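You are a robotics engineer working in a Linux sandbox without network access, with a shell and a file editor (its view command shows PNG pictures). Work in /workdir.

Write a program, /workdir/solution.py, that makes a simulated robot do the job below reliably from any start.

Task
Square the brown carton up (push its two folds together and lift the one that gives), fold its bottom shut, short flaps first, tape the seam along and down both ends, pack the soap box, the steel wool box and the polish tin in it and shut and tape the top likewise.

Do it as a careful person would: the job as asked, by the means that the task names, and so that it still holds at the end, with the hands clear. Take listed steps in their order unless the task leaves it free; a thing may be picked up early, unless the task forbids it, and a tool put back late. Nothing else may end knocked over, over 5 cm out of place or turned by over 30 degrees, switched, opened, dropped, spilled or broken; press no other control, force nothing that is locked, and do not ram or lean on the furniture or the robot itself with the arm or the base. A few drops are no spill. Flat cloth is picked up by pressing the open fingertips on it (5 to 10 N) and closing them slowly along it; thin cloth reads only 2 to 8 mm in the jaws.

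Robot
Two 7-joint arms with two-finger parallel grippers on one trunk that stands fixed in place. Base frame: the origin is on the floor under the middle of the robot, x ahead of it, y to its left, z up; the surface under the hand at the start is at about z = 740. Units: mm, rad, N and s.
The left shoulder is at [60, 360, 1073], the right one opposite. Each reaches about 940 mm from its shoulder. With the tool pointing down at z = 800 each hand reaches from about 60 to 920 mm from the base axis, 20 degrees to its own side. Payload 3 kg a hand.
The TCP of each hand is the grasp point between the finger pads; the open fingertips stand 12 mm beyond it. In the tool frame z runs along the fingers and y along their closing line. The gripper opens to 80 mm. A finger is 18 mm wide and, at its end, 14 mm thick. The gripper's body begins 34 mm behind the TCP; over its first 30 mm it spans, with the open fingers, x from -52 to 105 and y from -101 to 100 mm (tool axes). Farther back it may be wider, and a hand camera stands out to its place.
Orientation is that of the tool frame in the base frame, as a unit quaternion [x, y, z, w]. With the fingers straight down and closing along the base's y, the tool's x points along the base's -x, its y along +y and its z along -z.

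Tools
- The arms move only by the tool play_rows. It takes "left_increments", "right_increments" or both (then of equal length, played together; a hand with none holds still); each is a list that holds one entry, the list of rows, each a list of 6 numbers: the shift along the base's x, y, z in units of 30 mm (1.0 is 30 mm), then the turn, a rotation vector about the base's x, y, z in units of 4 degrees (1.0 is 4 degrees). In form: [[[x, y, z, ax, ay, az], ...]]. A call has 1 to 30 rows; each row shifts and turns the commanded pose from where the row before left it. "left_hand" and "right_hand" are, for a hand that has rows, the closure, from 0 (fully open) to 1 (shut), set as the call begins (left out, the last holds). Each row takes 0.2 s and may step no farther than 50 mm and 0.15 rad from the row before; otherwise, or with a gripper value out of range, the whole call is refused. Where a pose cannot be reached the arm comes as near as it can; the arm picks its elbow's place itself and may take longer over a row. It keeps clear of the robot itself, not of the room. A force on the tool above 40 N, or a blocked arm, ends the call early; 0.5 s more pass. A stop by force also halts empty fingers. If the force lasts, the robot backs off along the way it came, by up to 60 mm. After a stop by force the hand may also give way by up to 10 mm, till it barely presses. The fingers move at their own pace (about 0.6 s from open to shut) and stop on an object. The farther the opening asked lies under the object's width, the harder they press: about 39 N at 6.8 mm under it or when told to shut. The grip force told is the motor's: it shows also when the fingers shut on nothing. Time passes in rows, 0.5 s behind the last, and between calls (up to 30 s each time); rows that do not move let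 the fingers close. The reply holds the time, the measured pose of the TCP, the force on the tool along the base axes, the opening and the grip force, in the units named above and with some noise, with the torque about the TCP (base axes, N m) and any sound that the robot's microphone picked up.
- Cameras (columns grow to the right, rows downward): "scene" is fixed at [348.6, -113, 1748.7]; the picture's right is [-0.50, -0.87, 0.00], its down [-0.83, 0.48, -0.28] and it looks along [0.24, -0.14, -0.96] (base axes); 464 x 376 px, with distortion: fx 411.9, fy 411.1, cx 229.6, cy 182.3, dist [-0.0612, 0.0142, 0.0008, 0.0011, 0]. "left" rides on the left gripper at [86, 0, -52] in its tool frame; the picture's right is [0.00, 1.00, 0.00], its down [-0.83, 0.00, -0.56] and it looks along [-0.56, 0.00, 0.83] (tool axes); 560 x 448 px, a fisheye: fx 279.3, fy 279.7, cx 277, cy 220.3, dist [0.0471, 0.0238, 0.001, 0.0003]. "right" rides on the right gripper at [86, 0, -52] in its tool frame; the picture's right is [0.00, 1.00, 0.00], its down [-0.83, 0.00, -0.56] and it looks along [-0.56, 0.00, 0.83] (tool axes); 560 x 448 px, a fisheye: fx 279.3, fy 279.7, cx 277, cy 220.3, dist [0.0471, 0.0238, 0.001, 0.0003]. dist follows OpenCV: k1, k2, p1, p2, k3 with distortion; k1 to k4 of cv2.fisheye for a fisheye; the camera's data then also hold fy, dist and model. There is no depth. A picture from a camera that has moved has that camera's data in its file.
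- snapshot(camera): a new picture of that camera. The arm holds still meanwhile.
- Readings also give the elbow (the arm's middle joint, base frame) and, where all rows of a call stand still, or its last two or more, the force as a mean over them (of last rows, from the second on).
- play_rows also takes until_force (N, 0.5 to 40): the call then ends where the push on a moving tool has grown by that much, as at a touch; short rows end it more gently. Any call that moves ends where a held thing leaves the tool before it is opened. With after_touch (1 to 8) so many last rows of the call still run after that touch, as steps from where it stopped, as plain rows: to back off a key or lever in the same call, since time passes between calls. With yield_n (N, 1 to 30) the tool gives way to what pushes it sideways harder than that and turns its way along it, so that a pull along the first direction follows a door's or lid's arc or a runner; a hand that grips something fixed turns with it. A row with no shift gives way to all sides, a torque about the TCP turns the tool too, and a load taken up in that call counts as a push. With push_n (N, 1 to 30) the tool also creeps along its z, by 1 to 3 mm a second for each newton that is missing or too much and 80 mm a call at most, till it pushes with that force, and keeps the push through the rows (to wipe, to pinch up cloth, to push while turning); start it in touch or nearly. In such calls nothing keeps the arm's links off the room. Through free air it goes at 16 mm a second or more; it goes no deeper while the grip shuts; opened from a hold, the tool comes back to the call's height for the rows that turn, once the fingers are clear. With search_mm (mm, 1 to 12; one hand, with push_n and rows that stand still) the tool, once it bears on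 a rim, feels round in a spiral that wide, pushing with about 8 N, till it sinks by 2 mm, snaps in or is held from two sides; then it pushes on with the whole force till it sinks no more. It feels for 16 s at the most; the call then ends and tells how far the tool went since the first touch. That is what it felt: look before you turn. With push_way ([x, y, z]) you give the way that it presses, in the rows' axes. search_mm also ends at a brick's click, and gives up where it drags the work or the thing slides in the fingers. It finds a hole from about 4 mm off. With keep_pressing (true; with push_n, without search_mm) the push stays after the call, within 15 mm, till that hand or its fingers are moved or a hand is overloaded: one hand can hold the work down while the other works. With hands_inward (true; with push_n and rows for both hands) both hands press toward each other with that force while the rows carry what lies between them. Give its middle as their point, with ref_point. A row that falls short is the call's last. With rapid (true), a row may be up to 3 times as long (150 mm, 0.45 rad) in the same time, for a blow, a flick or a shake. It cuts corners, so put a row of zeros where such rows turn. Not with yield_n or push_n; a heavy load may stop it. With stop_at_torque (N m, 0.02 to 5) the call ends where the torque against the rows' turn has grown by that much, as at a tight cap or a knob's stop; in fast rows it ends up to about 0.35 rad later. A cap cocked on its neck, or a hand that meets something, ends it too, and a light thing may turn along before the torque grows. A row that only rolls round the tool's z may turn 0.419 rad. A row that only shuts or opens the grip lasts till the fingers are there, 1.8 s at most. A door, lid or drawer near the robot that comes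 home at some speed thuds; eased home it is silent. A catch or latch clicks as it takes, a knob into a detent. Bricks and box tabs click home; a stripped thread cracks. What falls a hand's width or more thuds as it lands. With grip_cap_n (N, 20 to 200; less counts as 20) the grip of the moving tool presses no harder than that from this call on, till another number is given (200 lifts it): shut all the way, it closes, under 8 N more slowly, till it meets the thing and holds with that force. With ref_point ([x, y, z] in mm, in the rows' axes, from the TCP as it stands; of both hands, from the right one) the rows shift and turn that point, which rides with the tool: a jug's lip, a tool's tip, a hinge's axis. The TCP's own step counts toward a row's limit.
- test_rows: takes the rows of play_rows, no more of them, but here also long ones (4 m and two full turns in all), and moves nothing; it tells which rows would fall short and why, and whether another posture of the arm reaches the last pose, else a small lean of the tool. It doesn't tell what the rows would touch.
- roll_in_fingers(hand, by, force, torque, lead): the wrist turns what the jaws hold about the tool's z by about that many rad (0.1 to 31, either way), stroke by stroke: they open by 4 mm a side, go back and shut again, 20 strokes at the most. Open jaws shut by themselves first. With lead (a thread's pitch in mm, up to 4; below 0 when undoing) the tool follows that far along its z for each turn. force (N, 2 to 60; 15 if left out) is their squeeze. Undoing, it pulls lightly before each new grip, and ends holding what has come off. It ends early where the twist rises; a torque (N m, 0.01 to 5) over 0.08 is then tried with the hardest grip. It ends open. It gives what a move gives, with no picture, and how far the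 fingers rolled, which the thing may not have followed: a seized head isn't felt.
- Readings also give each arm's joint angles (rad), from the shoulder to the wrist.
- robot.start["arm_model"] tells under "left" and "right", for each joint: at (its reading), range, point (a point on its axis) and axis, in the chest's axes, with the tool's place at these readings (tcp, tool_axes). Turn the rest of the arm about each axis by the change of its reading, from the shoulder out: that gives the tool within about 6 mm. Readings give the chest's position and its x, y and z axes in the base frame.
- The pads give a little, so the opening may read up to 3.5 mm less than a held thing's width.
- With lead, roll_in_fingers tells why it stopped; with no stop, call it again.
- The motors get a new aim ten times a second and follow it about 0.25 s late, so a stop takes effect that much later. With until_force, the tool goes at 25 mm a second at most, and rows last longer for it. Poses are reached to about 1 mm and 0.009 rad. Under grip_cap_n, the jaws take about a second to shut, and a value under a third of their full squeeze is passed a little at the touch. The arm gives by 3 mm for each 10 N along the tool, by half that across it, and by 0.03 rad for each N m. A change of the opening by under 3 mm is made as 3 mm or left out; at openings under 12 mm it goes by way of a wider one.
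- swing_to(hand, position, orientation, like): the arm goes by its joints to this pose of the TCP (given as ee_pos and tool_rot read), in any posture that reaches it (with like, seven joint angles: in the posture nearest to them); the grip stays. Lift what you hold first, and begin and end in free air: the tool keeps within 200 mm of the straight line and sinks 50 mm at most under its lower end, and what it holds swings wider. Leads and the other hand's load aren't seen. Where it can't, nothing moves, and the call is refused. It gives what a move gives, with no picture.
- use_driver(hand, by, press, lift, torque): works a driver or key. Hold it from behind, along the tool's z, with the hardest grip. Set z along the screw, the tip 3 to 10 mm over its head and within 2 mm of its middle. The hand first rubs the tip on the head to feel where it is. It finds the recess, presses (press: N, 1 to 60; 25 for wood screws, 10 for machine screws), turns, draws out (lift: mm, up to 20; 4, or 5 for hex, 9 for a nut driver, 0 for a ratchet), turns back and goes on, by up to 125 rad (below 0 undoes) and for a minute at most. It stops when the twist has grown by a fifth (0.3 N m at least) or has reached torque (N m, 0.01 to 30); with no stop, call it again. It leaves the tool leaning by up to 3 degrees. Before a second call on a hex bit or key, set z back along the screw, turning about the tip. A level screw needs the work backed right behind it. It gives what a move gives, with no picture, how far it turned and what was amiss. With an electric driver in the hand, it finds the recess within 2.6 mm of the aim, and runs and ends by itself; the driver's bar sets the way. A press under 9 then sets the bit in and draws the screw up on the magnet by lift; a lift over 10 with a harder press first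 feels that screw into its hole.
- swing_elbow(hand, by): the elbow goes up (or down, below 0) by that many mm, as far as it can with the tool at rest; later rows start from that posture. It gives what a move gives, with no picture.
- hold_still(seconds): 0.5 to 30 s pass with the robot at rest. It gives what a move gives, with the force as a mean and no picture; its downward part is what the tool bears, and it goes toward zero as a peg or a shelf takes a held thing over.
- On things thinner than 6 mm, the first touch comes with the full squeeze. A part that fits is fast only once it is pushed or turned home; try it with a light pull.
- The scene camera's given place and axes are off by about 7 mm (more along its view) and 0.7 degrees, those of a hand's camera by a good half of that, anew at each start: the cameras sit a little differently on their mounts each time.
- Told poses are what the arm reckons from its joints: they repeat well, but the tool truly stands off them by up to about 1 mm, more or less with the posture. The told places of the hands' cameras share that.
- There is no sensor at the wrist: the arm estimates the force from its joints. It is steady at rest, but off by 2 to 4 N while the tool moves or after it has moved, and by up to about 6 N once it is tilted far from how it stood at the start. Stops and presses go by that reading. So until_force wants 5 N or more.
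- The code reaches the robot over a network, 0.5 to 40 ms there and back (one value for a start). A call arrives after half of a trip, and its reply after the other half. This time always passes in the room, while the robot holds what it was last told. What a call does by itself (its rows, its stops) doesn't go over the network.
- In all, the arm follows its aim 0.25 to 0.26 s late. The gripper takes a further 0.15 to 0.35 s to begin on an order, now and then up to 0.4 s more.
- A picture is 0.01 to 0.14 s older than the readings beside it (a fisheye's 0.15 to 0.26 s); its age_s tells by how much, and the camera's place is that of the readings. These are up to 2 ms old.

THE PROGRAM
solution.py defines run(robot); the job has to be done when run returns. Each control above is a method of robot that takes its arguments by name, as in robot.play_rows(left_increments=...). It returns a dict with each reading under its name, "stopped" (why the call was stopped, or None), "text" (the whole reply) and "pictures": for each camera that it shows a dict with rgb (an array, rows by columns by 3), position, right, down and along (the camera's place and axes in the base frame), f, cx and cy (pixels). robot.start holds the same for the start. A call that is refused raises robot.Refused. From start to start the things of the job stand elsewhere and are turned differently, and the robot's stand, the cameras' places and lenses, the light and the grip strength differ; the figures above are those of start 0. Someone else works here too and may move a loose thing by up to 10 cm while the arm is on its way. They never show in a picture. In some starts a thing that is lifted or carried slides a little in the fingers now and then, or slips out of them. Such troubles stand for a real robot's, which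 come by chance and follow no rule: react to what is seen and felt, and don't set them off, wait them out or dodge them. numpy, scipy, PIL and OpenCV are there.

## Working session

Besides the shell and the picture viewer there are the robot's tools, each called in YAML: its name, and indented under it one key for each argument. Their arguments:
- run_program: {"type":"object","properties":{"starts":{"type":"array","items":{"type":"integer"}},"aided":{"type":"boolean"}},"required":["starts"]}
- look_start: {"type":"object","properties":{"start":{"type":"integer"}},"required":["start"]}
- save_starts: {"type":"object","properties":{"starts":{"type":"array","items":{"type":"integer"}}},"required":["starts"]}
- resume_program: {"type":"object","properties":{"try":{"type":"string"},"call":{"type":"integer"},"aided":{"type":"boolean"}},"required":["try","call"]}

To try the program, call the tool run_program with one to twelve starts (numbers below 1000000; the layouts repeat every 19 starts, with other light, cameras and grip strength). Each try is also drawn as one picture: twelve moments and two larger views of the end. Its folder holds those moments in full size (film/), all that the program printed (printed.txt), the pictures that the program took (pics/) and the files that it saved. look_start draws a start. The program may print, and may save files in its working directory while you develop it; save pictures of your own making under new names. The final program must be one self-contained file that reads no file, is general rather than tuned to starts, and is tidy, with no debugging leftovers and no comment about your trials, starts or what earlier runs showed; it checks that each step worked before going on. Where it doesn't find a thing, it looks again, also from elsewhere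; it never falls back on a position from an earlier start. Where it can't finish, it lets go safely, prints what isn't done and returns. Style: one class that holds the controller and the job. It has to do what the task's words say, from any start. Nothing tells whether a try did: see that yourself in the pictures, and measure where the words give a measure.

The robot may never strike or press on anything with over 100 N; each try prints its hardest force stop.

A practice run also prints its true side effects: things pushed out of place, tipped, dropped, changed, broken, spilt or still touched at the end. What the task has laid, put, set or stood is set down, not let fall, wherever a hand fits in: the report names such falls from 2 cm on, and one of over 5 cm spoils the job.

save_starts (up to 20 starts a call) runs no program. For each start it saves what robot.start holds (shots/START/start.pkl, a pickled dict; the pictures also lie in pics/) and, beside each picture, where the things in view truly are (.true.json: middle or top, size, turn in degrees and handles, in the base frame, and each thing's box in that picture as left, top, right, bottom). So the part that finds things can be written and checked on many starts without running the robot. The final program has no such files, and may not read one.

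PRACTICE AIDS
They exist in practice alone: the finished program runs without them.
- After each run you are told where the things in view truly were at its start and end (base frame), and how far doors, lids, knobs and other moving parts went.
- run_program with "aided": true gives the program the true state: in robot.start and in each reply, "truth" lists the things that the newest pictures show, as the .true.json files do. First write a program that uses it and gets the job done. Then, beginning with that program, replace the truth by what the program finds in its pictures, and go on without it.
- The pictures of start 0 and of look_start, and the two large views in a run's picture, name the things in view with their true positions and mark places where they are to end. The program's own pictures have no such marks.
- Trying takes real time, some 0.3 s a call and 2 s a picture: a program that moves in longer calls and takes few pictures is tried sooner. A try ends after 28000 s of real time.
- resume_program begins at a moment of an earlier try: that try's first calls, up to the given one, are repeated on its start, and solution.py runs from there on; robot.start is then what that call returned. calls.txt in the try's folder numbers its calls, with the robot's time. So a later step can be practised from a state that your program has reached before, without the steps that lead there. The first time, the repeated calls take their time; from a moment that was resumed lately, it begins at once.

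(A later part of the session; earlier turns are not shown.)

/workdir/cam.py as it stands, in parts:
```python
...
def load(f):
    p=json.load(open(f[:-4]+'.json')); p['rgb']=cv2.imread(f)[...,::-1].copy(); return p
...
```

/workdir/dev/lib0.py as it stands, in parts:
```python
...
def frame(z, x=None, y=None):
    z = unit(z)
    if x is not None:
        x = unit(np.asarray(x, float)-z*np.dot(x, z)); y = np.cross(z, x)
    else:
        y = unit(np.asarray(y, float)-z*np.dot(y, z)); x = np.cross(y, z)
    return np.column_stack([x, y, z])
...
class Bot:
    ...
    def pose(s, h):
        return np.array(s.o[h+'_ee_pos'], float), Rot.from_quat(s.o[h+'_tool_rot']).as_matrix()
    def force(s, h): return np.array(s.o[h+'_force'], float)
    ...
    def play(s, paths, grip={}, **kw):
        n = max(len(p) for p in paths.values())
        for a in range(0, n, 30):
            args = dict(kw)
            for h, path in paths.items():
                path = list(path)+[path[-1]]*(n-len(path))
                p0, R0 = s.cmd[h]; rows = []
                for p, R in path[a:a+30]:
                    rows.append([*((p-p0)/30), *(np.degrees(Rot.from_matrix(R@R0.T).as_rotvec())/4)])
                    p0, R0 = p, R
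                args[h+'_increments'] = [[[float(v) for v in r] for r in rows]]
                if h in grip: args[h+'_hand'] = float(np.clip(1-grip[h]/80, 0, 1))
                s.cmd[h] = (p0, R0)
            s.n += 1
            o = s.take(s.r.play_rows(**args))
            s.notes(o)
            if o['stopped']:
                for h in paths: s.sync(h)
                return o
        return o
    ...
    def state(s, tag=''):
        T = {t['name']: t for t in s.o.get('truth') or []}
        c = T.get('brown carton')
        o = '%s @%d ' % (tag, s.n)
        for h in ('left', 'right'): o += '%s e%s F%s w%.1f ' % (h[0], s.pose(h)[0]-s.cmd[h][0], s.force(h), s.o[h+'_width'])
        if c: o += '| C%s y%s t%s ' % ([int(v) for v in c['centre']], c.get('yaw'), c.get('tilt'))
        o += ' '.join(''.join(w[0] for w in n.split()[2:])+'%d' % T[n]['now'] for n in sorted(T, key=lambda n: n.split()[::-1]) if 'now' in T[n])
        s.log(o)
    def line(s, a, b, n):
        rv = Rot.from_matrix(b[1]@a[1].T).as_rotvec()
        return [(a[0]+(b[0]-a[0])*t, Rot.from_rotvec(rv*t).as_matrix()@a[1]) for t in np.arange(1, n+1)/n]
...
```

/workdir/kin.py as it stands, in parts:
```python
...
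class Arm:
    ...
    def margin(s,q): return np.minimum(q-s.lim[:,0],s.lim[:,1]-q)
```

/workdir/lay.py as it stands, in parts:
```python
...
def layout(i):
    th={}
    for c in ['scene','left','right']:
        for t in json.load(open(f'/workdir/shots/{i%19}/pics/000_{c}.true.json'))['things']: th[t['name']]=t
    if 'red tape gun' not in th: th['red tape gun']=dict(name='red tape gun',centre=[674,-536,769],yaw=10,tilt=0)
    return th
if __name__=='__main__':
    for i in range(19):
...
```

View /workdir/v/a.png

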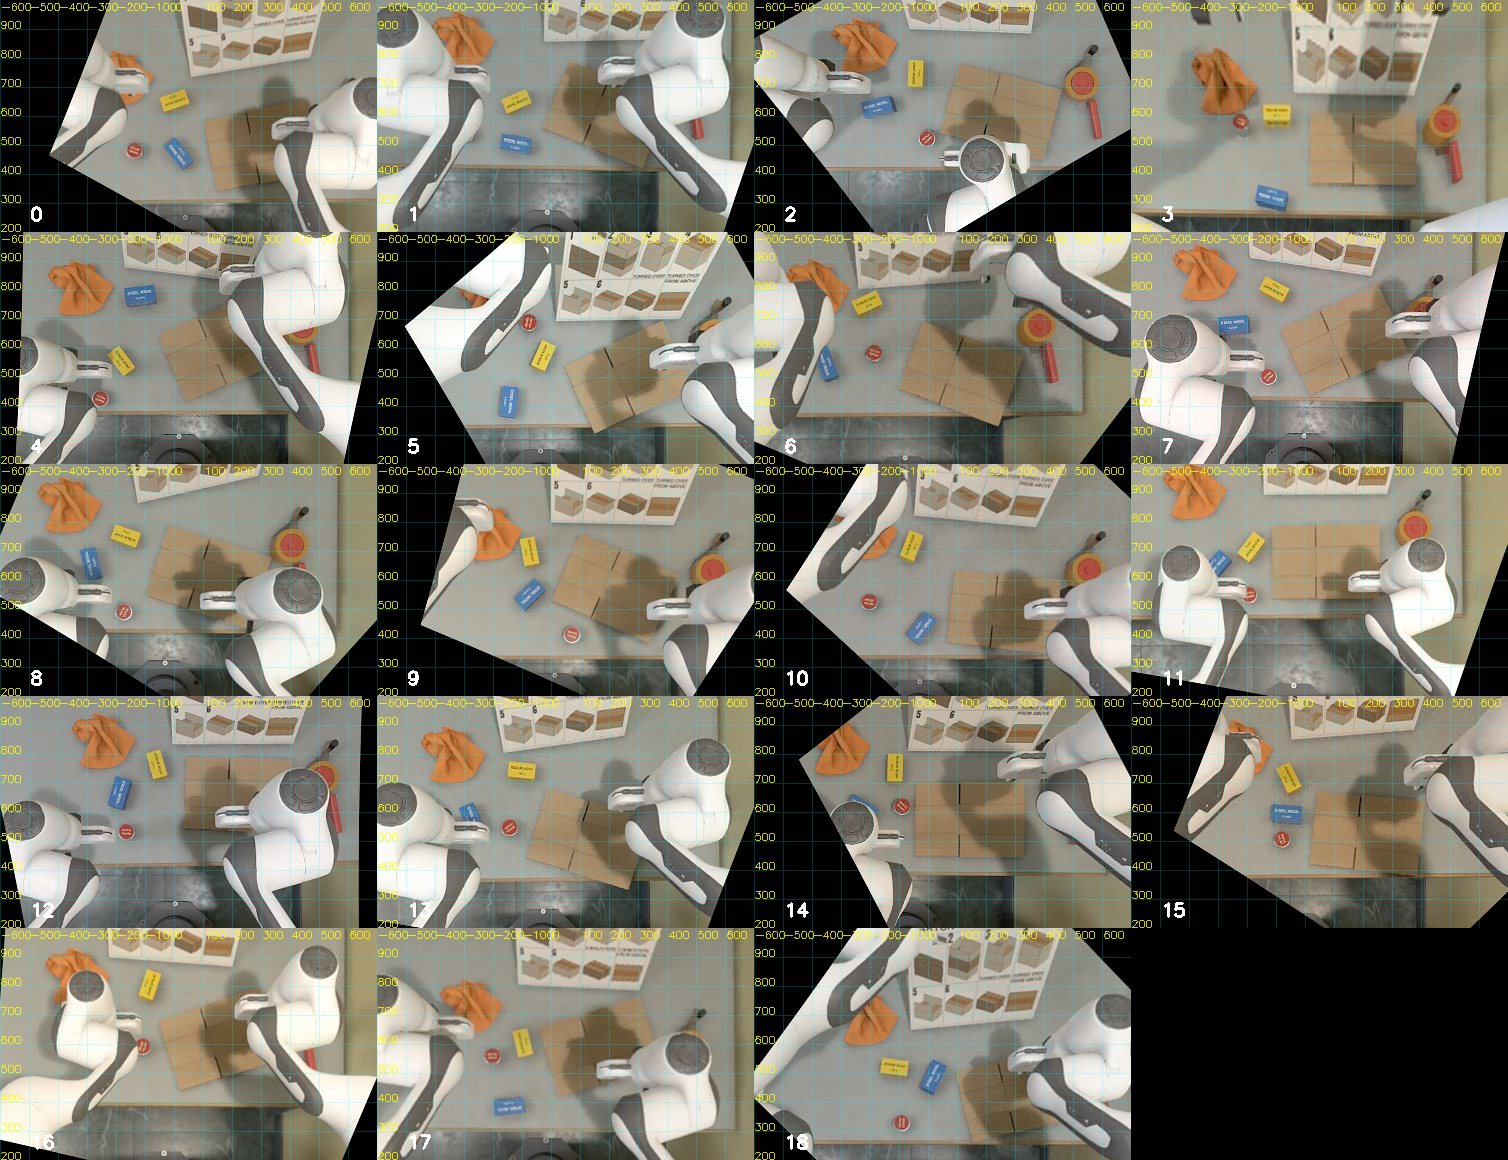

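```bash
cd /workdir
cat > dev/a_head.py <<'EOF'
"""Sets up a flat carton, tapes its bottom, packs three goods in it and tapes its top.

Lengths are in mm and angles in degrees. A pose is a pair (position, rotation matrix) in the base
frame. On the standing carton, `along` is the way of the seam (away from the robot) and `across`
points to its left.
"""
import cv2
import numpy as np
from scipy.optimize import least_squares, minimize
from scipy.spatial.transform import Rotation

X, Y, Z = np.eye(3)
HANDS = ('left', 'right')
TABLE = 740.0

# The carton: half length and half width to the middle of the board, heights of its walls, flaps.
HALF_L, HALF_W, BOARD = 112.0, 77.0, 3.5
LONG_WALL, SHORT_WALL, FLAP = 101.0, 94.0, 76.0
HALF_TUBE = LONG_WALL / 2 + FLAP
LEFT_FOLD, RIGHT_FOLD = -110.0, 260.0    # lying flat, from the middle of the wall on the table

# The tape gun, lying on its side: x runs from the handle to the nose, z = 0 is the handle's axis.
GUN_AXIS = 29.0
GUN_GRIP = np.array([-38.0, -17.0, 0.0])
GUN_ROLL = np.array([38.0, 7.5, 0.0])
GUN_ROLLER = np.array([141.5, -50.5, -1.0])
ROLLER = 12.5

GOODS = {'soap box': (90.0, 50.0, 34.0), 'steel wool box': (100.0, 52.0, 40.0), 'polish tin': (56.0, 56.0, 32.0)}

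TIP = 12.0    # the fingertips stand this far beyond the TCP


def unit(v):
    v = np.asarray(v, float)
    return v / np.linalg.norm(v)


def sin(deg):
    return np.sin(np.radians(deg))


def cos(deg):
    return np.cos(np.radians(deg))


def turn(axis, deg):
    return Rotation.from_rotvec(unit(axis) * np.radians(deg)).as_matrix()


def heading(deg):
    return np.array([cos(deg), sin(deg), 0.0])


def wrap(deg, period=360.0):
    return (deg + period / 2) % period - period / 2


def tool(z, x):
    """The tool's rotation with the fingers along z and the camera on the side of x."""
    z = unit(z)
    x = unit(x - z * np.dot(x, z))
    return np.column_stack([x, np.cross(z, x), z])


def placed(point, rot, on_tool=(0, 0, TIP)):
    """The pose that brings a point of the tool, by default the fingertips' middle, to `point`."""
    return point - rot @ np.asarray(on_tool, float), rot


def shifted(pose, by):
    return pose[0] + by, pose[1]


DOWN = tool(-Z, -X)


class Trouble(Exception):
    """A step did not work."""


EOF
cat > dev/b_motion.py <<'EOF'
class Packer:
    """The controller and the job."""

    def __init__(self, robot):
        self.robot = robot
        self.readings = dict(robot.start)
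        self.aim = {hand: self.pose(hand) for hand in HANDS}
        self.heard = ''
        self.goods = {}
        self.gun = None
        self.centre, self.yaw = None, None

    # ---------------------------------------------------------------- moving

    def pose(self, hand):
        return (np.array(self.readings[hand + '_ee_pos'], float),
                Rotation.from_quat(self.readings[hand + '_tool_rot']).as_matrix())

    def width(self, hand):
        return self.readings[hand + '_width']

    def play(self, paths, grip=None, rest=1):
        """Plays one pose a row. A hand without a path gets rows too, so that it keeps its push."""
        count = max([len(path) for path in paths.values()], default=0) + rest
        self.heard = ''
        for first in range(0, count, 30):
            call = {}
            for hand in HANDS:
                path = paths.get(hand) or [self.aim[hand]]
                rows = []
                for i in range(first, min(first + 30, count)):
                    (p0, r0), (p1, r1) = self.aim[hand], path[min(i, len(path) - 1)]
                    twist = Rotation.from_matrix(r1 @ r0.T).as_rotvec(degrees=True)
                    rows.append(np.r_[(p1 - p0) / 30, twist / 4].tolist())
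                    self.aim[hand] = p1, r1
                call[hand + '_increments'] = [rows]
                if hand in (grip or {}):
                    call[hand + '_hand'] = float(np.clip(1 - grip[hand] / 80, 0, 1))
            reply = self.robot.play_rows(**call)
            self.readings.update(reply)
            self.heard += ' '.join(line for line in reply['text'].split('\n') if line.startswith('heard'))
            if reply['stopped'] or 'out of reach' in reply['text']:
                self.aim = {hand: self.pose(hand) for hand in HANDS}
                raise Trouble(str(reply['stopped'] or 'a pose was out of reach'))

    def move(self, *stations, step=45, twist=8.0, grip=None, rest=1):
        """Goes through stations ({hand: pose}) at `step` mm and `twist` degrees a row at most."""
        paths = {hand: [] for hand in HANDS}
        now = dict(self.aim)
        for station in stations:
            legs = {hand: (p - now[hand][0], Rotation.from_matrix(r @ now[hand][1].T).as_rotvec())
                    for hand, (p, r) in {**now, **station}.items()}
            rows = int(max(max(np.linalg.norm(d) / step, np.degrees(np.linalg.norm(w)) / twist)
                           for d, w in legs.values())) + 1
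            for hand, (d, w) in legs.items():
                paths[hand] += [(now[hand][0] + d * t, Rotation.from_rotvec(w * t).as_matrix() @ now[hand][1])
                                for t in np.arange(1, rows + 1) / rows]
            now.update(station)
        self.play(paths, grip, rest)

    def by(self, **shifts):
        """The station that lies at these shifts from the hands' present aims."""
        return {hand: shifted(self.aim[hand], shift) for hand, shift in shifts.items()}

    def grip(self, **widths):
        self.play({}, widths, rest=5)

    def wait(self, seconds):
        self.play({}, rest=int(seconds * 5))

EOF
cat > mock.py <<'EOF'
"""offline kinematic mock: joint margins and capsule clearances per step"""
import numpy as np, kin, pickle, sys, inspect
from scipy.spatial.transform import Rotation as Rot
np.set_printoptions(precision=2,suppress=True,linewidth=200)
def seg(a,b,r,n): return [np.r_[a+(b-a)*t,r] for t in np.linspace(0,1,n)]
HAND=np.array([[0,y,-z,20 if abs(y)>50 else 27] for y in (-81,-54,-27,0,27,54,81) for z in (57,85)]+[[96,0,-71,18],[55,0,-88,6],[-38,0,-60,14],[-38,0,-72,14],[48,48,-136,22]],float)
def spheres(arm,q):
    p,R,P,A=arm.fk(q); S=[]
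    S+=seg(P[0],P[2],65,5)+seg(P[3]-A[3]*55,P[3]+A[3]*55,62,3)
    S+=seg(P[4]-A[4]*330,P[4]-A[4]*210,60,3)+seg(P[4]-A[4]*200-A[5]*-80,P[4]-A[5]*-80,32,5)+seg(P[4]-A[5]*10,P[4]+A[5]*70,52,3)
    S+=seg(p-R[:,2]*150,p-R[:,2]*260,48,4)
    return np.vstack([S,np.c_[p+HAND[:,:3]@R.T,HAND[:,3]]])
NAMES=['upper']*5+['elbow']*3+['fore']*8+['wrist']*3+['l7']*4+['bar']*14+['cam']*2+['block']*2+['bulge']
class Mock:
    class Refused(Exception): pass
    def __init__(s,i):
        s.start=pickle.load(open(f'/workdir/shots/{i}/start.pkl','rb')); s.arm={h:kin.Arm(h) for h in ('left','right')}
        s.q={h:np.array(s.start[h+'_joint angles']) for h in s.arm}
        s.cmd={h:(np.array(s.start[h+'_ee_pos']),Rot.from_quat(s.start[h+'_tool_rot']).as_matrix()) for h in s.arm}
        s.w={h:80 for h in s.arm}; s.t=0; s.rec={}; s.tag='start'; s.calls=0; s.trace=[]
    def reply(s,text=''):
        o={'stopped':None,'text':text,'t':s.t}
        for h in s.arm:
            o.update({h+'_ee_pos':s.cmd[h][0],h+'_tool_rot':Rot.from_matrix(s.cmd[h][1]).as_quat(),h+'_force':[0,0,0],h+'_moment':[0,0,0],h+'_width':s.w[h],h+'_joint angles':s.q[h].copy()})
        return o
    def low(s,k,v,info):
        r=s.rec.setdefault(s.tag,{'t':s.t})
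        if k not in r or v<r[k][0]: r[k]=(v,info)
    def check(s):
        S={h:spheres(s.arm[h],s.q[h]) for h in s.arm}; L,R=S['left'],S['right']
        D=np.linalg.norm(L[:,None,:3]-R[None,:,:3],axis=2)-L[:,None,3]-R[None,:,3]; i,j=np.unravel_index(D.argmin(),D.shape)
        s.low('arms',D.min(),NAMES[i]+'/'+NAMES[j]); y=R[:,1]-R[:,3]; s.low('ymin',y.min(),NAMES[y.argmin()])
        for h in s.arm:
            m=s.arm[h].margin(s.q[h]); s.low(h[0]+'m',m.min(),'j%d'%(m.argmin()+1)); z=S[h][:,2]-S[h][:,3]-740; s.low('z',z.min(),h[0]+NAMES[z.argmin()])
        s.trace.append((s.tag,s.q['left'].copy(),s.q['right'].copy(),S))
    def play_rows(s,**k):
        n=max(len(k.get(h+'_increments',[[]])[0]) for h in s.arm); s.calls+=1
        for i in range(n):
            moved=False
            for h in s.arm:
                if h+'_increments' not in k: continue
                r=np.array(k[h+'_increments'][0][i]); assert np.linalg.norm(r[:3])*30<=50 and np.radians(np.linalg.norm(r[3:])*4)<=0.15,(s.tag,r)
                if h+'_hand' in k: s.w[h]=80*(1-k[h+'_hand'])
                if np.abs(r).max()<1e-6: continue
                moved=True; s.cmd[h]=(s.cmd[h][0]+30*r[:3],Rot.from_rotvec(r[3:]*4,degrees=True).as_matrix()@s.cmd[h][1])
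                q0=s.q[h]; s.q[h],e=s.arm[h].ik(q0,*s.cmd[h]); s.low(h[0]+'err',-e,''); s.low('dq',-np.abs(q0-s.q[h]).max(),h[0])
            if moved: s.check()
        s.t+=n*0.2+0.5
        return s.reply()
    def report(s,only=False):
        for t,r in s.rec.items():
            bad=min(r.get('lerr',[0])[0],r.get('rerr',[0])[0])<-1 or r['arms'][0]<25 or min(r['lm'][0],r['rm'][0])<0.12 or r['z'][0]<5 or r['dq'][0]<-0.5
            if only and not bad: continue
            print('%s %-16s t%4.0f L %.2f %s R %.2f %s err %.0f/%.0f arms %4.0f %-11s ymin %4.0f %-5s z %3.0f %-6s dq %.2f%s'%('!' if bad else ' ',t,r['t'],*r['lm'],*r['rm'],-r.get('lerr',[0])[0],-r.get('rerr',[0])[0],*r['arms'],*r['ymin'],*r['z'],-r['dq'][0],r['dq'][1]))
EOF
python3 - <<'EOF'
# packing clearances with a point model of the hand
import numpy as np
exec(open('/workdir/dev/a_head.py').read())
def box(x0,x1,y0,y1,z0,z1,n=4): return np.array([[x,y,z] for x in np.linspace(x0,x1,n) for y in np.linspace(y0,y1,n) for z in np.linspace(z0,z1,n)])
bar=np.array([[sx*np.interp(abs(y),[0,30,101],[31,31,18]),y,-z] for sx in (-1,1) for y in np.linspace(-101,101,21) for z in np.linspace(34,103,8)])
blk=box(-52,-28,-15,15,-84,-48)
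C=np.array([(78,70),(102,55),(114,72),(91,86),(78,70),(80,75),(30,94)],float)
cam=np.array([[*(a+(b-a)*t),y] for a,b in zip(C,C[1:]) for t in np.linspace(0,1,8) for y in (-13,13)])[:,[0,2,1]]*[1,1,-1]
l7=np.array([[45*cos(a),45*sin(a),-z] for a in range(0,360,15) for z in range(113,260,10)])
bul=np.array([[r*cos(45)+w*sin(45),r*sin(45)-w*cos(45),-z] for r in (50,70,88) for w in (-18,18) for z in (118,135,150)])
def dist(P,a,b):
    d=b-a;t=np.clip((P-a)@d/(d@d),0,1); return np.linalg.norm(P-a-t[:,None]*d,axis=1)
def clear(R,tip,spread):
    o={}
    for n,S in dict(bar=bar,blk=blk,cam=cam,l7=l7,bul=bul).items():
        P=tip+(S-[0,0,12])@R.T; A=np.c_[np.abs(P[:,1]),P[:,2]]; B=np.c_[np.abs(P[:,0]),P[:,2]]
        h=np.array([77,99.25]); e=np.array([sin(spread),cos(spread)])
        dl=np.minimum(dist(A,np.array([77,0.]),h),dist(A,h,h+76*e))
        ins=np.where(A[:,1]<99.25,A[:,0]>77,((A-h)@[e[1],-e[0]]>0)&((A-h)@e<76)); dl[ins]*=-1
        ds=dist(B,np.array([112,0.]),np.array([112,172.])); ds[(B[:,0]>112)&(B[:,1]<172)]*=-1
        o[n]=(int(dl.min()-1.75),int(ds.min()-1.75))
    o['barz']=int((tip+(bar-[0,0,12])@R.T)[:,2].min())
    return o
for phi,n0 in ((15,12),(20,16),(25,21)):
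  for g,s0,z0 in ((0,0,26),(27,33,33),(-20,-24,32)):
    R=turn(Y,-g)@tool(Y*sin(phi)-Z*cos(phi),Y)
    print(phi,g,clear(R,np.array([s0,n0,z0]),38))
EOF
```

```text
15 0 {'bar': (34, 9), 'blk': (13, 95), 'cam': (-3, 97), 'l7': (30, 65), 'bul': (63, 35), 'barz': 62}
15 27 {'bar': (29, 0), 'blk': (12, 84), 'cam': (-8, 77), 'l7': (25, 19), 'bul': (71, 75), 'barz': 22}
15 -20 {'bar': (31, 0), 'blk': (12, 87), 'cam': (-5, 81), 'l7': (29, 33), 'bul': (50, 5), 'barz': 34}
20 0 {'bar': (29, 9), 'blk': (9, 95), 'cam': (3, 97), 'l7': (22, 65), 'bul': (71, 35), 'barz': 58}
20 27 {'bar': (23, 1), 'blk': (9, 81), 'cam': (-1, 75), 'l7': (17, 19), 'bul': (79, 75), 'barz': 20}
20 -20 {'bar': (26, 0), 'blk': (9, 85), 'cam': (1, 79), 'l7': (21, 33), 'bul': (59, 5), 'barz': 32}
25 0 {'bar': (25, 9), 'blk': (8, 95), 'cam': (10, 97), 'l7': (14, 65), 'bul': (79, 35), 'barz': 54}
25 27 {'bar': (19, 2), 'blk': (8, 78), 'cam': (4, 73), 'l7': (10, 19), 'bul': (87, 75), 'barz': 17}
25 -20 {'bar': (21, 1), 'blk': (8, 83), 'cam': (7, 78), 'l7': (13, 33), 'bul': (66, 6), 'barz': 29}
```

```bash
cd /workdir && cat > dev/d_job.py <<'EOF'
    # ---------------------------------------------------------------- the carton's frame

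    @property
    def along(self):
        return heading(self.yaw)

    @property
    def across(self):
        return heading(self.yaw + 90)

    def at(self, along, across, up):
        return self.centre + along * self.along + across * self.across + up * Z

    def rise(self, height=340):
        """Takes the hands straight up, clear of a standing carton."""
        self.move(self.by(**{hand: max(0, TABLE + height - self.aim[hand][0][2]) * Z for hand in HANDS}))

    def stand_by(self, *hands):
        rest = {'left': np.array([430, 200, TABLE + 340]), 'right': np.array([450, -330, TABLE + 340])}
        self.move({hand: (rest[hand], DOWN) for hand in hands or HANDS})

    # ---------------------------------------------------------------- the goods

    def pick(self, name, lean=0):
        """Lifts a good with the left hand, whose fingers lean by `lean` toward the camera's side."""
        length, width, height = GOODS[name]
        centre, yaw = self.find_good(name)
        side = heading(-90 if length == width else -125 + wrap(yaw + 125, 180))
        grasp = placed(centre + (height - 15) * Z, tool(side * sin(lean) - Z * cos(lean), side))
        self.move({'left': shifted(grasp, 110 * Z)}, {'left': shifted(grasp, 35 * Z)}, grip={'left': width + 20}, rest=0)
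        self.move({'left': grasp}, step=12)
        self.grip(left=0)
        self.move(self.by(left=80 * Z), step=25)
        return side

    def put_aside(self, name, spot):
        self.pick(name)
        down = placed(spot + (GOODS[name][2] - 14) * Z, tool(-Z, -Y))
        self.move({'left': shifted(down, 80 * Z)}, {'left': shifted(down, 20 * Z)}, rest=0)
        self.move({'left': down}, step=8)
        self.grip(left=GOODS[name][1] + 20)
        self.move(self.by(left=110 * Z), rest=0)
        self.goods[name] = spot, 90.0

    def inside(self, along, across, up, lean, tilt=0):
        """A pose of the left hand in the carton. Tilted, its fingers reach farther to one end."""
        rot = tool(-self.across * sin(lean) - Z * cos(lean), -self.across)
        return placed(self.at(along, across, BOARD + up), turn(self.across, -tilt) @ rot)

    def pack(self, name, end, lean, across):
        """Sets a good on the carton's floor: in the middle (end = 0), or slid to an end (1 or -1)."""
        _, width, height = GOODS[name]
        self.pick(name, lean)
        tilt = 24 * abs(end)
        up = (height - 15) * cos(tilt) + width / 2 * sin(tilt) + 3
        down = self.inside(24 * end, across, up, lean, tilt * end)
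        over = shifted(down, 200 * Z)
        self.move(self.by(left=130 * Z), {'left': over}, rest=0)
        self.move({'left': shifted(down, 25 * Z)}, step=20, rest=0)
        self.move({'left': down}, step=8)
        self.grip(left=width + (18 if end else 10))
        self.move(self.by(left=35 * Z), step=12)
        if end:
            behind = self.inside(-13 * end, across, 27, lean, -13 * end)
            self.move({'left': self.inside(0, across, 65, lean)}, {'left': shifted(behind, 30 * Z)}, grip={'left': 0}, step=10, twist=5)
            self.move({'left': behind}, {'left': self.inside(4 * end, across, 24, lean)}, step=6, twist=4)
            self.grip(left=32)
            self.grip(left=64)
            self.move({'left': self.inside(0, across, 30, lean)}, rest=0)
        self.move(self.by(left=(over[0][2] - self.aim['left'][0][2]) * Z), step=25, rest=0)

    # ---------------------------------------------------------------- setting the carton up

    def at_fold(self, hand, along, up, lean, across=0):
        """A pose with both fingertips against a fold of the flat carton, leaning outward."""
        inward = self.along if hand == 'left' else -self.along
        rot = tool(inward * sin(lean) - Z * cos(lean), -inward)
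        return placed(self.at(along, across, up), rot, (-9, 0, TIP))

    def slide_flat(self, centre, yaw):
        """Clamps the flat carton between its folds and slides it to where there is room."""
        def clamp(gap, up=0):
            return {'left': self.at_fold('left', LEFT_FOLD - gap, 1.5 + up, -5),
                    'right': self.at_fold('right', RIGHT_FOLD + gap, 2 + up, -20)}
        self.move(clamp(7, 130), clamp(7, 35), grip={'left': 45, 'right': 25}, rest=0)
        self.move(clamp(7), clamp(-2), step=6)
        self.centre, self.yaw = centre, yaw
        self.move(clamp(-2), step=12, twist=2)
        self.move(clamp(10), clamp(10, 50), step=12, rest=0)

    def square_up(self):
        """Pushes the folds together, lifts the right one and bends the walls on, till they keep square."""
        def left(back, lean, up=0):
            return self.at_fold('left', LEFT_FOLD - back, 18 * sin(lean) - 3 + up, lean)

        # One right finger is behind the fold; the other comes to lie on the wall that is on top.
        rot = tool(-self.along * sin(15) - Z * cos(15), -self.across)

        def right(angle, push, down=0):
            return placed(self.at(110 + 150 * cos(angle) - push, 0, 4.3 + 150 * sin(angle) - down), rot, (0, -22.5, TIP))

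        ready = {'left': left(9, 15), 'right': right(2, -10)}
        self.move({hand: shifted(pose, 30 * Z) for hand, pose in ready.items()}, grip={'left': 45, 'right': 45})
        self.move(ready, step=8)
        self.move({'left': left(-6, 15), 'right': right(2, 6)}, step=3)
        self.move(*[{'right': right(angle, 6)} for angle in (5, 8, 12)], step=2)
        self.move({'right': right(20, 4)}, {'right': right(30, 3), 'left': left(-3, 15)},
                  *[{'right': right(angle, 2, (angle - 40) * 0.32), 'left': left(-3, min(32, angle / 2))}
                    for angle in (40, 50, 60, 70, 80)], step=8)
        self.move(*[{'right': right(angle, 0, 16), 'left': left((angle - 82) * 1.8, 32, 3)}
                    for angle in (82, 90, 100, 110)], step=6)
        self.move({'left': left(150, 32, 90)}, step=25, rest=0)
        self.move(*[{'right': right(angle, 0, 15)} for angle in (118, 126, 135)], step=6)
        self.wait(12)
        self.move(*[{'right': right(angle, 0, 9)} for angle in (125, 115, 105, 95, 88)], {'right': right(88, -12, 3)}, step=8, rest=0)
        self.move(self.by(left=80 * Z, right=50 * Z + 20 * self.along), step=20)

    def roll_over(self, inward, half, hold, pivot, angle, lift, start):
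        """Squeezes the carton between two walls and turns it a quarter about the line between the hands.

        The left hand pushes along `inward`; the fingers touch `half` to either side of `hold`. The carton
        turns about `pivot`, which goes up by lift(part of the turn). The hands point `start` off down.
        """
        way = turn(inward, start) @ -Z

        def squeeze(gap, part=0.0, up=0.0):
            station, rolled = {}, turn(inward, angle * part)
            for hand, push, lean, camera in (('left', inward, 24, -way), ('right', -inward, 36, way)):
                rot = tool(push * cos(lean) + way * sin(lean), camera)
                p, _ = placed(hold - push * (half + gap), rot, (9 * np.sign(rot[:, 0] @ push), 0, TIP))
                station[hand] = pivot + rolled @ (p - pivot) + (lift(part) + up) * Z, rolled @ rot
            return station

        self.move(squeeze(45, up=130), squeeze(12), grip={'left': 64, 'right': 64}, rest=0)
        self.move(squeeze(-3.5), step=4)
        self.move(*[squeeze(-3.5, part, 12) for part in np.linspace(0, 1, 16)], step=14, rest=0)
        self.move(squeeze(-3.5, 1, 1), step=4)
        self.move(squeeze(12, 1, 1), step=5, rest=0)
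        self.move(squeeze(60, 1, 110), rest=0)

    def quarter_turn(self, inward, half, below, behind, hold=(0, 0), start=-45):
        """Rolls the carton's top away from the robot. Its middle is `below` over the table and will be `behind`."""
        away = np.cross(Z, inward)
        pivot = self.centre + below * Z
        self.roll_over(inward, half, pivot + hold[0] * away + hold[1] * Z, pivot, -90,
                       lambda part: below * (cos(90 * part) - 1) + behind * sin(90 * part), -start)

    def stand_bottom_up(self):
        self.quarter_turn(self.along, HALF_L + BOARD / 2, HALF_W + BOARD / 2, HALF_TUBE, (0, 8), -35)
        self.yaw += 180

    def carry_to(self, centre, yaw):
        """Pinches the near long flap and carries the standing carton just over the table."""
        def pinch(up):
            return {'left': (self.at(0, HALF_W, 2 * HALF_TUBE - 18 + up), tool(-Z, -self.along))}
        self.move(pinch(70), grip={'left': 40}, rest=0)
        self.move(pinch(0), step=15)
        self.grip(left=0)
        self.move(pinch(14), step=7, rest=0)
        self.centre, self.yaw = centre, yaw
        self.move(pinch(14), step=15, twist=5)
        self.move(pinch(0), step=5)
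        self.grip(left=40)
        self.move(pinch(70), step=25, rest=0)

    def turn_upright(self):
        half_wall, half_length = LONG_WALL / 2 + BOARD / 2, HALF_L + BOARD / 2
        self.quarter_turn(-self.across, HALF_W + BOARD / 2, HALF_TUBE, half_length)
        self.quarter_turn(-self.across, HALF_W + BOARD / 2, half_length, half_wall, (-12, 0), -62)

    # ---------------------------------------------------------------- the flaps

    def fold_short_flaps(self, rim, overbend):
        """Bends both short flaps far into the carton and holds them, so that they spring back to level."""
        def press(angle, gap=0.0, radius=None):
            station = {}
            radius = radius or np.interp(angle, [0, 130], [46, 37])
            for hand, inward in (('left', -self.along), ('right', self.along)):
                steep = 76 if hand == 'left' else 72
                rot = tool(inward * cos(steep) - Z * sin(steep), -self.across)
                spread = inward * sin(steep) + Z * cos(steep)
                outer = Z * sin(angle) - inward * cos(angle)
                touch = (self.centre - inward * HALF_L + (rim - BOARD) * Z + radius * (inward * sin(angle) + Z * cos(angle))
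                         + outer * (BOARD / 2 + gap + max(0, -14 * spread @ outer)))
                station[hand] = placed(touch - 40 * spread, rot)
            return station

        self.move(press(0, 25, 130), press(0, 10), grip={'left': 80, 'right': 80}, step=35, rest=0)
        self.move(*[press(angle) for angle in np.linspace(0, overbend, 22)])
        self.wait(12)
        self.move(*[press(angle) for angle in np.linspace(overbend, 60, 9)], press(10, 25, 130), rest=0)

    def on_long_flap(self, hand, rim, angle, radius, gap=0.0, face=1, steep=42):
        """A pose with both fingertips on a long flap's outer (face = 1) or inner (face = -1) side."""
        inward = -self.across if hand == 'left' else self.across
        rot = tool(inward * cos(steep) - Z * sin(steep), -self.across)
        normal = face * (Z * sin(angle) - inward * cos(angle))
        touch = self.centre - inward * HALF_W + rim * Z + radius * (inward * sin(angle) + Z * cos(angle))
        return placed(touch + normal * (BOARD / 2 + gap + 9 * abs(rot[:, 0] @ normal)), rot)

    def spread_long_flaps(self, rim):
        def press(angle, radius=58, gap=0):
            return {hand: self.on_long_flap(hand, rim, angle, radius, gap, -1, 60) for hand in HANDS}
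        self.move(press(0, 130, 5), press(0, 95, 18), grip={'left': 60, 'right': 60}, rest=0)
        self.move(press(0, gap=18), *[press(angle, 58 + angle / 8) for angle in np.linspace(0, -75, 13)], step=10)
        self.wait(5)
        self.move(press(-50, 55), press(-25, 60), press(-15, 130), step=25, rest=0)

    def holding(self, rim, along, across, skew, press):
        """A pose of the open left hand that presses on the shut top, its fingers' line `skew` off the seam."""
        inward = heading(self.yaw - 90 + skew)
        rot = tool(inward * cos(42) - Z * sin(42), inward)
        return placed(self.at(along, across, rim + BOARD / 2 - press), rot, (-9, 0, TIP))

    def fold_long_flaps(self, rim, first):
        """Folds both long flaps down from the angle `first` and leaves the left hand holding them both."""
        def press(angle, gap=-1.0):
            radius = np.interp(angle, [-50, 0, 90], [66, 60, 40])
            return {hand: self.on_long_flap(hand, rim, angle, radius, gap) for hand in HANDS}
        outside = press(first, 12)
        self.move({hand: shifted(outside[hand], 90 * Z + side * 20 * self.across) for hand, side in zip(HANDS, (1, -1))},
                  {hand: shifted(outside[hand], side * 20 * self.across) for hand, side in zip(HANDS, (1, -1))},
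                  outside, grip={'left': 80, 'right': 80}, step=35, rest=0)
        self.move(*[press(angle) for angle in np.arange(first, 91, 5)], press(90, -5))
        self.wait(3)
        self.move(self.by(left=13 * Z), {'left': self.holding(rim, -48, 0, 26, -8)},
                  {'left': self.holding(rim, -48, 0, 26, 6)}, step=7, twist=4)
        self.move(self.by(right=20 * Z), self.by(right=90 * Z - 80 * self.across), step=15, rest=0)

    # ---------------------------------------------------------------- taping

    def gun_grasp(self):
        centre, yaw = self.gun
        return centre + GUN_AXIS * Z + turn(Z, yaw) @ GUN_GRIP, turn(Z, yaw) @ DOWN

    def take_gun(self):
        self.gun = self.find_gun()
        grasp = self.gun_grasp()
        self.move({'right': shifted(grasp, 150 * Z)}, {'right': shifted(grasp, 45 * Z)}, grip={'right': 50}, rest=0)
        self.move({'right': grasp}, step=12)
        self.grip(right=0)
        self.move(self.by(right=40 * Z), step=12, rest=0)
        self.move(self.by(right=220 * Z + 30 * Y), step=35, rest=0)
        self.roller = DOWN.T @ (GUN_ROLLER - GUN_GRIP)

    def return_gun(self):
        grasp = self.gun_grasp()
        self.move({'right': shifted(grasp, 300 * Z + 30 * Y)}, {'right': shifted(grasp, 25 * Z)}, step=35, twist=7, rest=0)
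        self.move({'right': grasp}, step=6)
        self.grip(right=50)
        self.move(self.by(right=45 * Z), step=15, rest=0)
        self.move(self.by(right=200 * Z + 30 * Y), rest=0)

    def rolling(self, rim, along, up, slope):
        """The station with the gun's roller at this place from the top's middle, the handle rising by `slope`."""
        rot = tool(self.across, Z * sin(slope) - self.along * cos(slope))
        return {'right': placed(self.at(along, 0, rim + BOARD / 2 + up), rot, self.roller)}

    def tape(self, rim):
        def roll(*points, **how):
            self.move(*[self.rolling(rim, *point) for point in points], **{'step': 6, 'twist': 4.5, **how})

        end = HALF_L + BOARD / 2 + ROLLER
        roll((end - 30, 70, 84), (end + 10, 20, 84), step=35, twist=7, rest=0)
        roll((end + 10, -52, 84), step=20, rest=0)
        roll((end - 4, -52, 84), step=4)
        roll((end - 4, -8, 84))
        roll((end - 1, 4, 84), (end - 8, 14, 80), (end - 20, 15, 73), (95, 10, 72), (60, 10, 72), step=4)
        self.move(self.by(left=16 * Z), {'left': self.holding(rim, 0, 52, 0, -10)}, step=12, rest=0)
        self.move({'left': self.holding(rim, 0, 52, 0, 7)}, step=5)
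        roll((-30, 10, 62), (-108, 10, 50), step=10, rest=0)
        roll((7 - end, 9, 45), (1 - end, 2, 42), (2 - end, -8, 42), step=3, rest=0)
        roll((3 - end, -64, 42))
        for slope in (48, 52, 56, 60, 64):
            roll((3 - end, -64, slope))
            if 'snap' in self.heard:
                break
        roll((-end - 25, -55, slope), step=10, rest=0)
        roll((-end - 25, 50, 70), step=25, rest=0)
        self.move(self.by(left=20 * Z), step=10, rest=0)
        self.move(self.by(left=110 * Z + 110 * self.across), rest=0)

    def shut(self, rim, overbend, first):
        self.fold_short_flaps(rim, overbend)
        self.between_flaps(rim)
        self.fold_long_flaps(rim, first)
        self.take_gun()
        self.tape(rim)
        self.return_gun()

    def between_flaps(self, rim):
        self.move({'left': (self.at(90, 150, rim + 150), self.aim['left'][1]), 'right': (self.at(-90, -150, rim + 150), self.aim['right'][1])}, rest=0)

    def job(self):
        self.survey()
        for name, spot in self.aside.items():
            self.put_aside(name, spot)
        self.slide_flat(self.flat_spot, -90.0)
        self.square_up()
        self.stand_bottom_up()
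        self.rise()
        self.stand_by('right')
        self.carry_to(*self.work_spot)
        self.between_flaps(FLAP + LONG_WALL)
        self.shut(FLAP + LONG_WALL, 146, 0)
        self.turn_upright()
        rim = LONG_WALL + BOARD / 2
        self.spread_long_flaps(rim)
        self.stand_by('right')
        self.pack('polish tin', 1, 33, -42)
        self.pack('soap box', -1, 25, -21)
        self.pack('steel wool box', 0, 25, -21)
        self.between_flaps(rim)
        self.shut(rim, 141, -50)
        self.stand_by()
EOF
cat > m1.py <<'EOF'
import sys,numpy as np,mock,lay
src=''.join(open(f'dev/{f}.py').read() for f in ('a_head','b_motion','d_job')); exec(src)
class M(Packer):
    def survey(s):
        T=s.T; f=lambda n:(np.array([*T[n]['centre'][:2],740.]),T[n]['yaw'])
        s.goods={n:f(n) for n in GOODS}; s.gun=f('red tape gun'); s.centre,s.yaw=f('brown carton')
        G=s.gun[0]; wx,wy=s.W; s.work_spot=np.array([wx,wy,740.]),np.degrees(np.arctan2(wy+360,wx-60))+s.dpsi
        s.flat_spot=np.array([wx,max(wy,G[1]+450),740.]); y=s.flat_spot[1]+340
        s.aside={n:np.array([max(G[0]-170,400)+100*(k%2),y+120*(k//2),740.]) for k,n in enumerate(GOODS)}
        s.stand_by()
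    def find_good(s,n): return s.goods[n]
    def find_gun(s): return s.gun
cnt={}
def tag(n):
    f=getattr(Packer,n)
    def g(s,*a,**k):
        cnt[n]=cnt.get(n,0)+1; s.robot.tag=n[:13]+str(cnt[n]); return f(s,*a,**k)
    setattr(M,n,g)
for n in 'put_aside slide_flat square_up quarter_turn carry_to fold_short_flaps fold_long_flaps take_gun tape return_gun spread_long_flaps pack between_flaps'.split(): tag(n)
def go(i,W,dpsi=0,only=False):
    cnt.clear(); r=mock.Mock(i); m=M(r); m.T=lay.layout(i); m.W=W; m.dpsi=dpsi; m.job(); print('==',i,W,dpsi,'wall',m.gun[0][1]-175,'t',int(r.t),'calls',r.calls); r.report(only); return r
if __name__=='__main__':
    go(9,(560,-110)); go(18,(475,0),only=True); go(11,(580,-60),only=True)
EOF
time python3 m1.py
```

```text
== 9 (560, -110) 0 wall -711.0 t 476 calls 200
  start            t   0 L 0.53 j4 R 0.42 j4 err 0/0 arms  329 bar/bar     ymin -475 elbow z 268 lupper dq 0.13l
! put_aside1       t   2 L 0.18 j4 R 0.50 j4 err 0/0 arms  296 bar/bar     ymin -475 elbow z -150 lfore  dq 0.16l
! put_aside2       t  15 L 0.00 j7 R 0.50 j4 err 126/0 arms  236 wrist/bar   ymin -475 elbow z -12 lfore  dq 0.52l
! put_aside3       t  28 L 0.24 j4 R 0.50 j4 err 0/0 arms  124 l7/bar      ymin -475 elbow z -49 lfore  dq 0.18l
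! slide_flat1      t  41 L 0.00 j7 R 0.49 j4 err 762/0 arms  148 wrist/l7    ymin -478 elbow z  42 lbar   dq 0.18l
! square_up1       t  54 L 0.00 j7 R 0.65 j4 err 743/0 arms  118 bar/bar     ymin -509 elbow z -120 lfore  dq 0.11l
! quarter_turn1    t  98 L 0.00 j7 R 0.17 j7 err 941/0 arms  262 elbow/fore  ymin -536 l7    z -96 lfore  dq 3.02l
  carry_to1        t 116 L 0.16 j7 R 0.50 j4 err 0/0 arms   40 cam/bar     ymin -431 bar   z 222 lfore  dq 0.10l
  between_flaps1   t 130 L 1.10 j1 R 0.59 j4 err 0/0 arms  142 bar/bar     ymin -449 elbow z 268 lupper dq 0.11r
! fold_short_fl1   t 131 L 0.00 j7 R 0.08 j4 err 900/0 arms  143 cam/bar     ymin -509 elbow z -51 lbar   dq 0.71l
! between_flaps2   t 156 L 0.00 j2 R 0.28 j4 err 882/0 arms  500 upper/wrist ymin -492 elbow z  19 lbar   dq 0.10r
! fold_long_fla1   t 158 L 0.00 j2 R 0.64 j4 err 1721/0 arms  488 bar/bar     ymin -485 elbow z -24 lbar   dq 0.79l
! take_gun1        t 175 L 0.00 j2 R 0.70 j4 err 0/0 arms  589 upper/upper ymin -659 bar   z  48 lfore  dq 0.14r
! tape1            t 185 L 0.00 j2 R 0.43 j4 err 1951/0 arms   74 cam/l7      ymin -605 bar   z -45 lbar   dq 1.73l
! return_gun1      t 230 L 0.00 j2 R 0.68 j4 err 0/0 arms  589 upper/upper ymin -659 bar   z  42 lfore  dq 0.13r
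! quarter_turn2    t 241 L 0.00 j2 R 0.17 j7 err 1993/0 arms  -52 fore/cam    ymin -614 bar   z -47 lbar   dq 1.90l
! quarter_turn3    t 254 L 0.00 j2 R 0.00 j7 err 2056/53 arms  -71 fore/l7     ymin -536 l7    z -49 lbar   dq 1.84l
! spread_long_f1   t 267 L 0.00 j2 R 0.37 j2 err 1576/0 arms  227 bar/bar     ymin -433 l7    z -34 lbar   dq 0.89l
! pack1            t 284 L 0.00 j2 R 0.37 j2 err 1833/0 arms  221 upper/elbow ymin -431 bar   z -45 lbar   dq 1.22l
! pack2            t 313 L 0.00 j2 R 0.37 j2 err 1411/0 arms  244 upper/elbow ymin -431 bar   z -38 lbar   dq 0.79l
! pack3            t 340 L 0.00 j2 R 0.37 j2 err 1269/0 arms  274 upper/elbow ymin -431 bar   z -12 lbar   dq 0.51l
! between_flaps3   t 359 L 0.00 j2 R 0.37 j2 err 1189/0 arms  277 upper/elbow ymin -425 upper z  10 lbar   dq 0.31l
! fold_short_fl2   t 360 L 0.00 j2 R 0.18 j4 err 1060/0 arms  237 upper/fore  ymin -425 upper z -11 lbar   dq 0.25l
! between_flaps4   t 385 L 0.00 j2 R 0.32 j4 err 868/0 arms  275 upper/elbow ymin -425 upper z  12 lbar   dq 0.16r
! fold_long_fla2   t 387 L 0.00 j2 R 0.60 j2 err 1678/0 arms    1 bar/bar     ymin -484 l7    z -36 lbar   dq 1.17l
! take_gun2        t 406 L 0.00 j2 R 0.32 j2 err 0/0 arms   99 cam/bar     ymin -659 bar   z  43 lfore  dq 0.10r
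! tape2            t 417 L 0.00 j2 R 0.52 j4 err 2102/0 arms  -33 bulge/block ymin -605 bar   z -41 lbar   dq 1.78l
! return_gun2      t 461 L 0.00 j2 R 0.53 j2 err 1320/0 arms  296 upper/elbow ymin -659 bar   z -27 lbar   dq 0.80l
== 18 (475, 0) 0 wall -711.0 t 482 calls 200
! put_aside1       t   2 L 0.00 j7 R 0.50 j4 err 1/0 arms  293 cam/bar     ymin -481 elbow z -151 lfore  dq 0.16l
! put_aside2       t  15 L 0.15 j4 R 0.50 j4 err 0/0 arms  173 l7/bar      ymin -481 elbow z -137 lfore  dq 0.12l
! put_aside3       t  31 L 0.00 j7 R 0.50 j4 err 92/0 arms  291 l7/wrist    ymin -481 elbow z -152 lfore  dq 0.82l
! slide_flat1      t  45 L 0.16 j4 R 0.40 j4 err 0/0 arms  168 l7/l7       ymin -566 cam   z -148 lfore  dq 0.18l
! square_up1       t  59 L 0.42 j4 R 0.43 j4 err 0/0 arms  123 wrist/bar   ymin -462 elbow z -156 lfore  dq 0.15r
! quarter_turn1    t 103 L 0.32 j7 R 0.06 j7 err 0/0 arms  274 cam/block   ymin -488 elbow z -148 lfore  dq 0.27r
! carry_to1        t 121 L 0.00 j7 R 0.50 j4 err 71/0 arms   84 fore/bar    ymin -455 elbow z 154 lfore  dq 0.23l
! fold_short_fl1   t 136 L 0.00 j7 R 0.05 j4 err 119/0 arms   64 bar/bar     ymin -557 upper z 152 rbar   dq 0.31l
! between_flaps2   t 161 L 0.02 j7 R 0.25 j4 err 0/0 arms  146 elbow/wrist ymin -527 elbow z 268 lupper dq 0.16l
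! fold_long_fla1   t 163 L 0.00 j7 R 0.61 j4 err 3/0 arms  -15 fore/bar    ymin -492 elbow z  40 lfore  dq 0.17l
! take_gun1        t 180 L 0.01 j7 R 0.53 j4 err 0/0 arms  128 cam/block   ymin -659 bar   z  40 lfore  dq 0.16r
! tape1            t 190 L 0.00 j7 R 0.41 j4 err 21/0 arms   17 cam/bar     ymin -599 bar   z  40 lfore  dq 0.22l
! return_gun1      t 235 L 0.00 j1 R 0.54 j4 err 0/0 arms  231 cam/bar     ymin -659 bar   z  59 rbar   dq 0.25r
! quarter_turn2    t 246 L 0.00 j1 R 0.13 j1 err 179/0 arms  135 fore/bar    ymin -722 elbow z -46 lfore  dq 0.20l
! quarter_turn3    t 260 L 0.00 j4 R 0.10 j2 err 197/0 arms  122 fore/bar    ymin -719 upper z -123 lfore  dq 0.37l
! spread_long_f1   t 273 L 0.10 j4 R 0.29 j1 err 0/0 arms   40 cam/block   ymin -586 elbow z  17 lfore  dq 0.23l
! pack1            t 290 L 0.11 j7 R 0.51 j4 err 0/0 arms  152 cam/bar     ymin -578 elbow z -135 lfore  dq 0.25l
! pack2            t 318 L 0.00 j7 R 0.51 j4 err 3/0 arms  174 cam/bar     ymin -578 elbow z -128 lfore  dq 0.32l
! pack3            t 345 L 0.00 j7 R 0.51 j4 err 1/0 arms  175 bulge/bar   ymin -578 elbow z -54 lfore  dq 0.21l
! between_flaps3   t 364 L 0.06 j7 R 0.51 j4 err 0/0 arms  170 cam/bar     ymin -563 elbow z 236 lfore  dq 0.10r
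! fold_short_fl2   t 365 L 0.00 j7 R 0.06 j4 err 1/0 arms   57 elbow/fore  ymin -600 elbow z  58 lfore  dq 1.17r
! between_flaps4   t 391 L 0.02 j7 R 0.19 j4 err 0/0 arms  151 bar/bar     ymin -566 elbow z 247 rbar   dq 0.18l
! fold_long_fla2   t 392 L 0.02 j1 R 0.24 j1 err 0/0 arms   -2 fore/bar    ymin -567 elbow z -28 lfore  dq 0.32r
! take_gun2        t 412 L 0.29 j7 R 0.25 j3 err 0/0 arms  129 cam/block   ymin -659 bar   z -28 lfore  dq 0.24r
! tape2            t 422 L 0.00 j1 R 0.00 j1 err 7/35 arms   17 cam/bar     ymin -731 elbow z -28 lfore  dq 0.30r
! return_gun2      t 467 L 0.00 j1 R 0.51 j4 err 0/0 arms  226 cam/bar     ymin -777 fore  z  59 rbar   dq 0.12r
== 11 (580, -60) 0 wall -561.0 t 480 calls 200
! put_aside1       t   2 L 0.00 j7 R 0.50 j4 err 51/0 arms  286 elbow/wrist ymin -495 elbow z  37 lfore  dq 0.31l
! slide_flat1      t  42 L 0.51 j2 R 0.52 j4 err 0/0 arms  149 wrist/l7    ymin -494 elbow z -52 lfore  dq 0.10l
! square_up1       t  55 L 0.74 j2 R 0.80 j4 err 0/0 arms  127 wrist/bar   ymin -427 elbow z -89 lfore  dq 0.10r
! quarter_turn1    t  98 L 0.38 j7 R 0.10 j7 err 0/0 arms  230 elbow/fore  ymin -495 elbow z -102 lfore  dq 0.29r
! fold_short_fl1   t 132 L 0.00 j7 R 0.22 j4 err 2048/0 arms  140 cam/bar     ymin -461 elbow z -39 lbar   dq 0.71l
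! between_flaps2   t 158 L 0.00 j2 R 0.40 j4 err 976/0 arms  472 upper/wrist ymin -453 elbow z  16 lbar   dq 0.13l
! fold_long_fla1   t 159 L 0.00 j2 R 0.77 j4 err 1740/0 arms  434 bar/bar     ymin -479 elbow z -26 lbar   dq 0.85l
! take_gun1        t 176 L 0.00 j2 R 1.00 j2 err 0/0 arms  588 upper/upper ymin -509 bar   z  50 lfore  dq 0.15r
! tape1            t 186 L 0.00 j2 R 0.54 j4 err 1929/0 arms   67 cam/l7      ymin -482 elbow z -44 lbar   dq 1.73l
! return_gun1      t 231 L 0.00 j2 R 0.81 j4 err 0/0 arms  590 upper/upper ymin -509 bar   z  38 lfore  dq 0.12r
! quarter_turn2    t 242 L 0.00 j2 R 0.30 j7 err 1905/0 arms  -41 fore/cam    ymin -509 elbow z -49 lbar   dq 1.71l
! quarter_turn3    t 256 L 0.00 j2 R 0.00 j7 err 2023/31 arms  -55 l7/bar      ymin -563 elbow z -47 lbar   dq 1.88l
! spread_long_f1   t 269 L 0.00 j2 R 0.50 j4 err 1538/0 arms  254 bar/bar     ymin -489 elbow z -31 lbar   dq 0.81l
! pack1            t 286 L 0.00 j2 R 0.50 j4 err 1631/0 arms  460 elbow/bar   ymin -431 bar   z -39 lbar   dq 0.89l
! pack2            t 315 L 0.00 j2 R 0.50 j4 err 1396/0 arms  512 elbow/bar   ymin -431 bar   z -18 lbar   dq 0.80l
! pack3            t 343 L 0.00 j2 R 0.50 j4 err 1078/0 arms  559 upper/elbow ymin -431 bar   z  -4 lbar   dq 0.35l
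! between_flaps3   t 362 L 0.00 j2 R 0.55 j4 err 972/0 arms  565 upper/elbow ymin -461 elbow z  24 lfore  dq 0.13r
! fold_short_fl2   t 364 L 0.00 j2 R 0.17 j4 err 943/0 arms  421 upper/wrist ymin -456 elbow z  -6 lbar   dq 0.38r
! between_flaps4   t 389 L 0.00 j2 R 0.33 j4 err 862/0 arms  454 upper/wrist ymin -453 elbow z  16 lbar   dq 0.10r
! fold_long_fla2   t 391 L 0.00 j2 R 0.69 j4 err 1572/0 arms  141 bar/bar     ymin -511 elbow z -16 lbar   dq 0.91l
! take_gun2        t 410 L 0.00 j2 R 1.01 j2 err 0/0 arms  215 bar/bar     ymin -509 bar   z  23 lfore  dq 0.16r
! tape2            t 420 L 0.00 j2 R 0.53 j2 err 1794/0 arms  -39 bar/l7      ymin -491 elbow z -48 lbar   dq 1.68l
! return_gun2      t 465 L 0.00 j2 R 0.50 j4 err 1191/0 arms  303 bar/bar     ymin -509 bar   z -18 lbar   dq 0.67l
real	0m11.221s
user	0m10.606s
sys	0m0.198s
```

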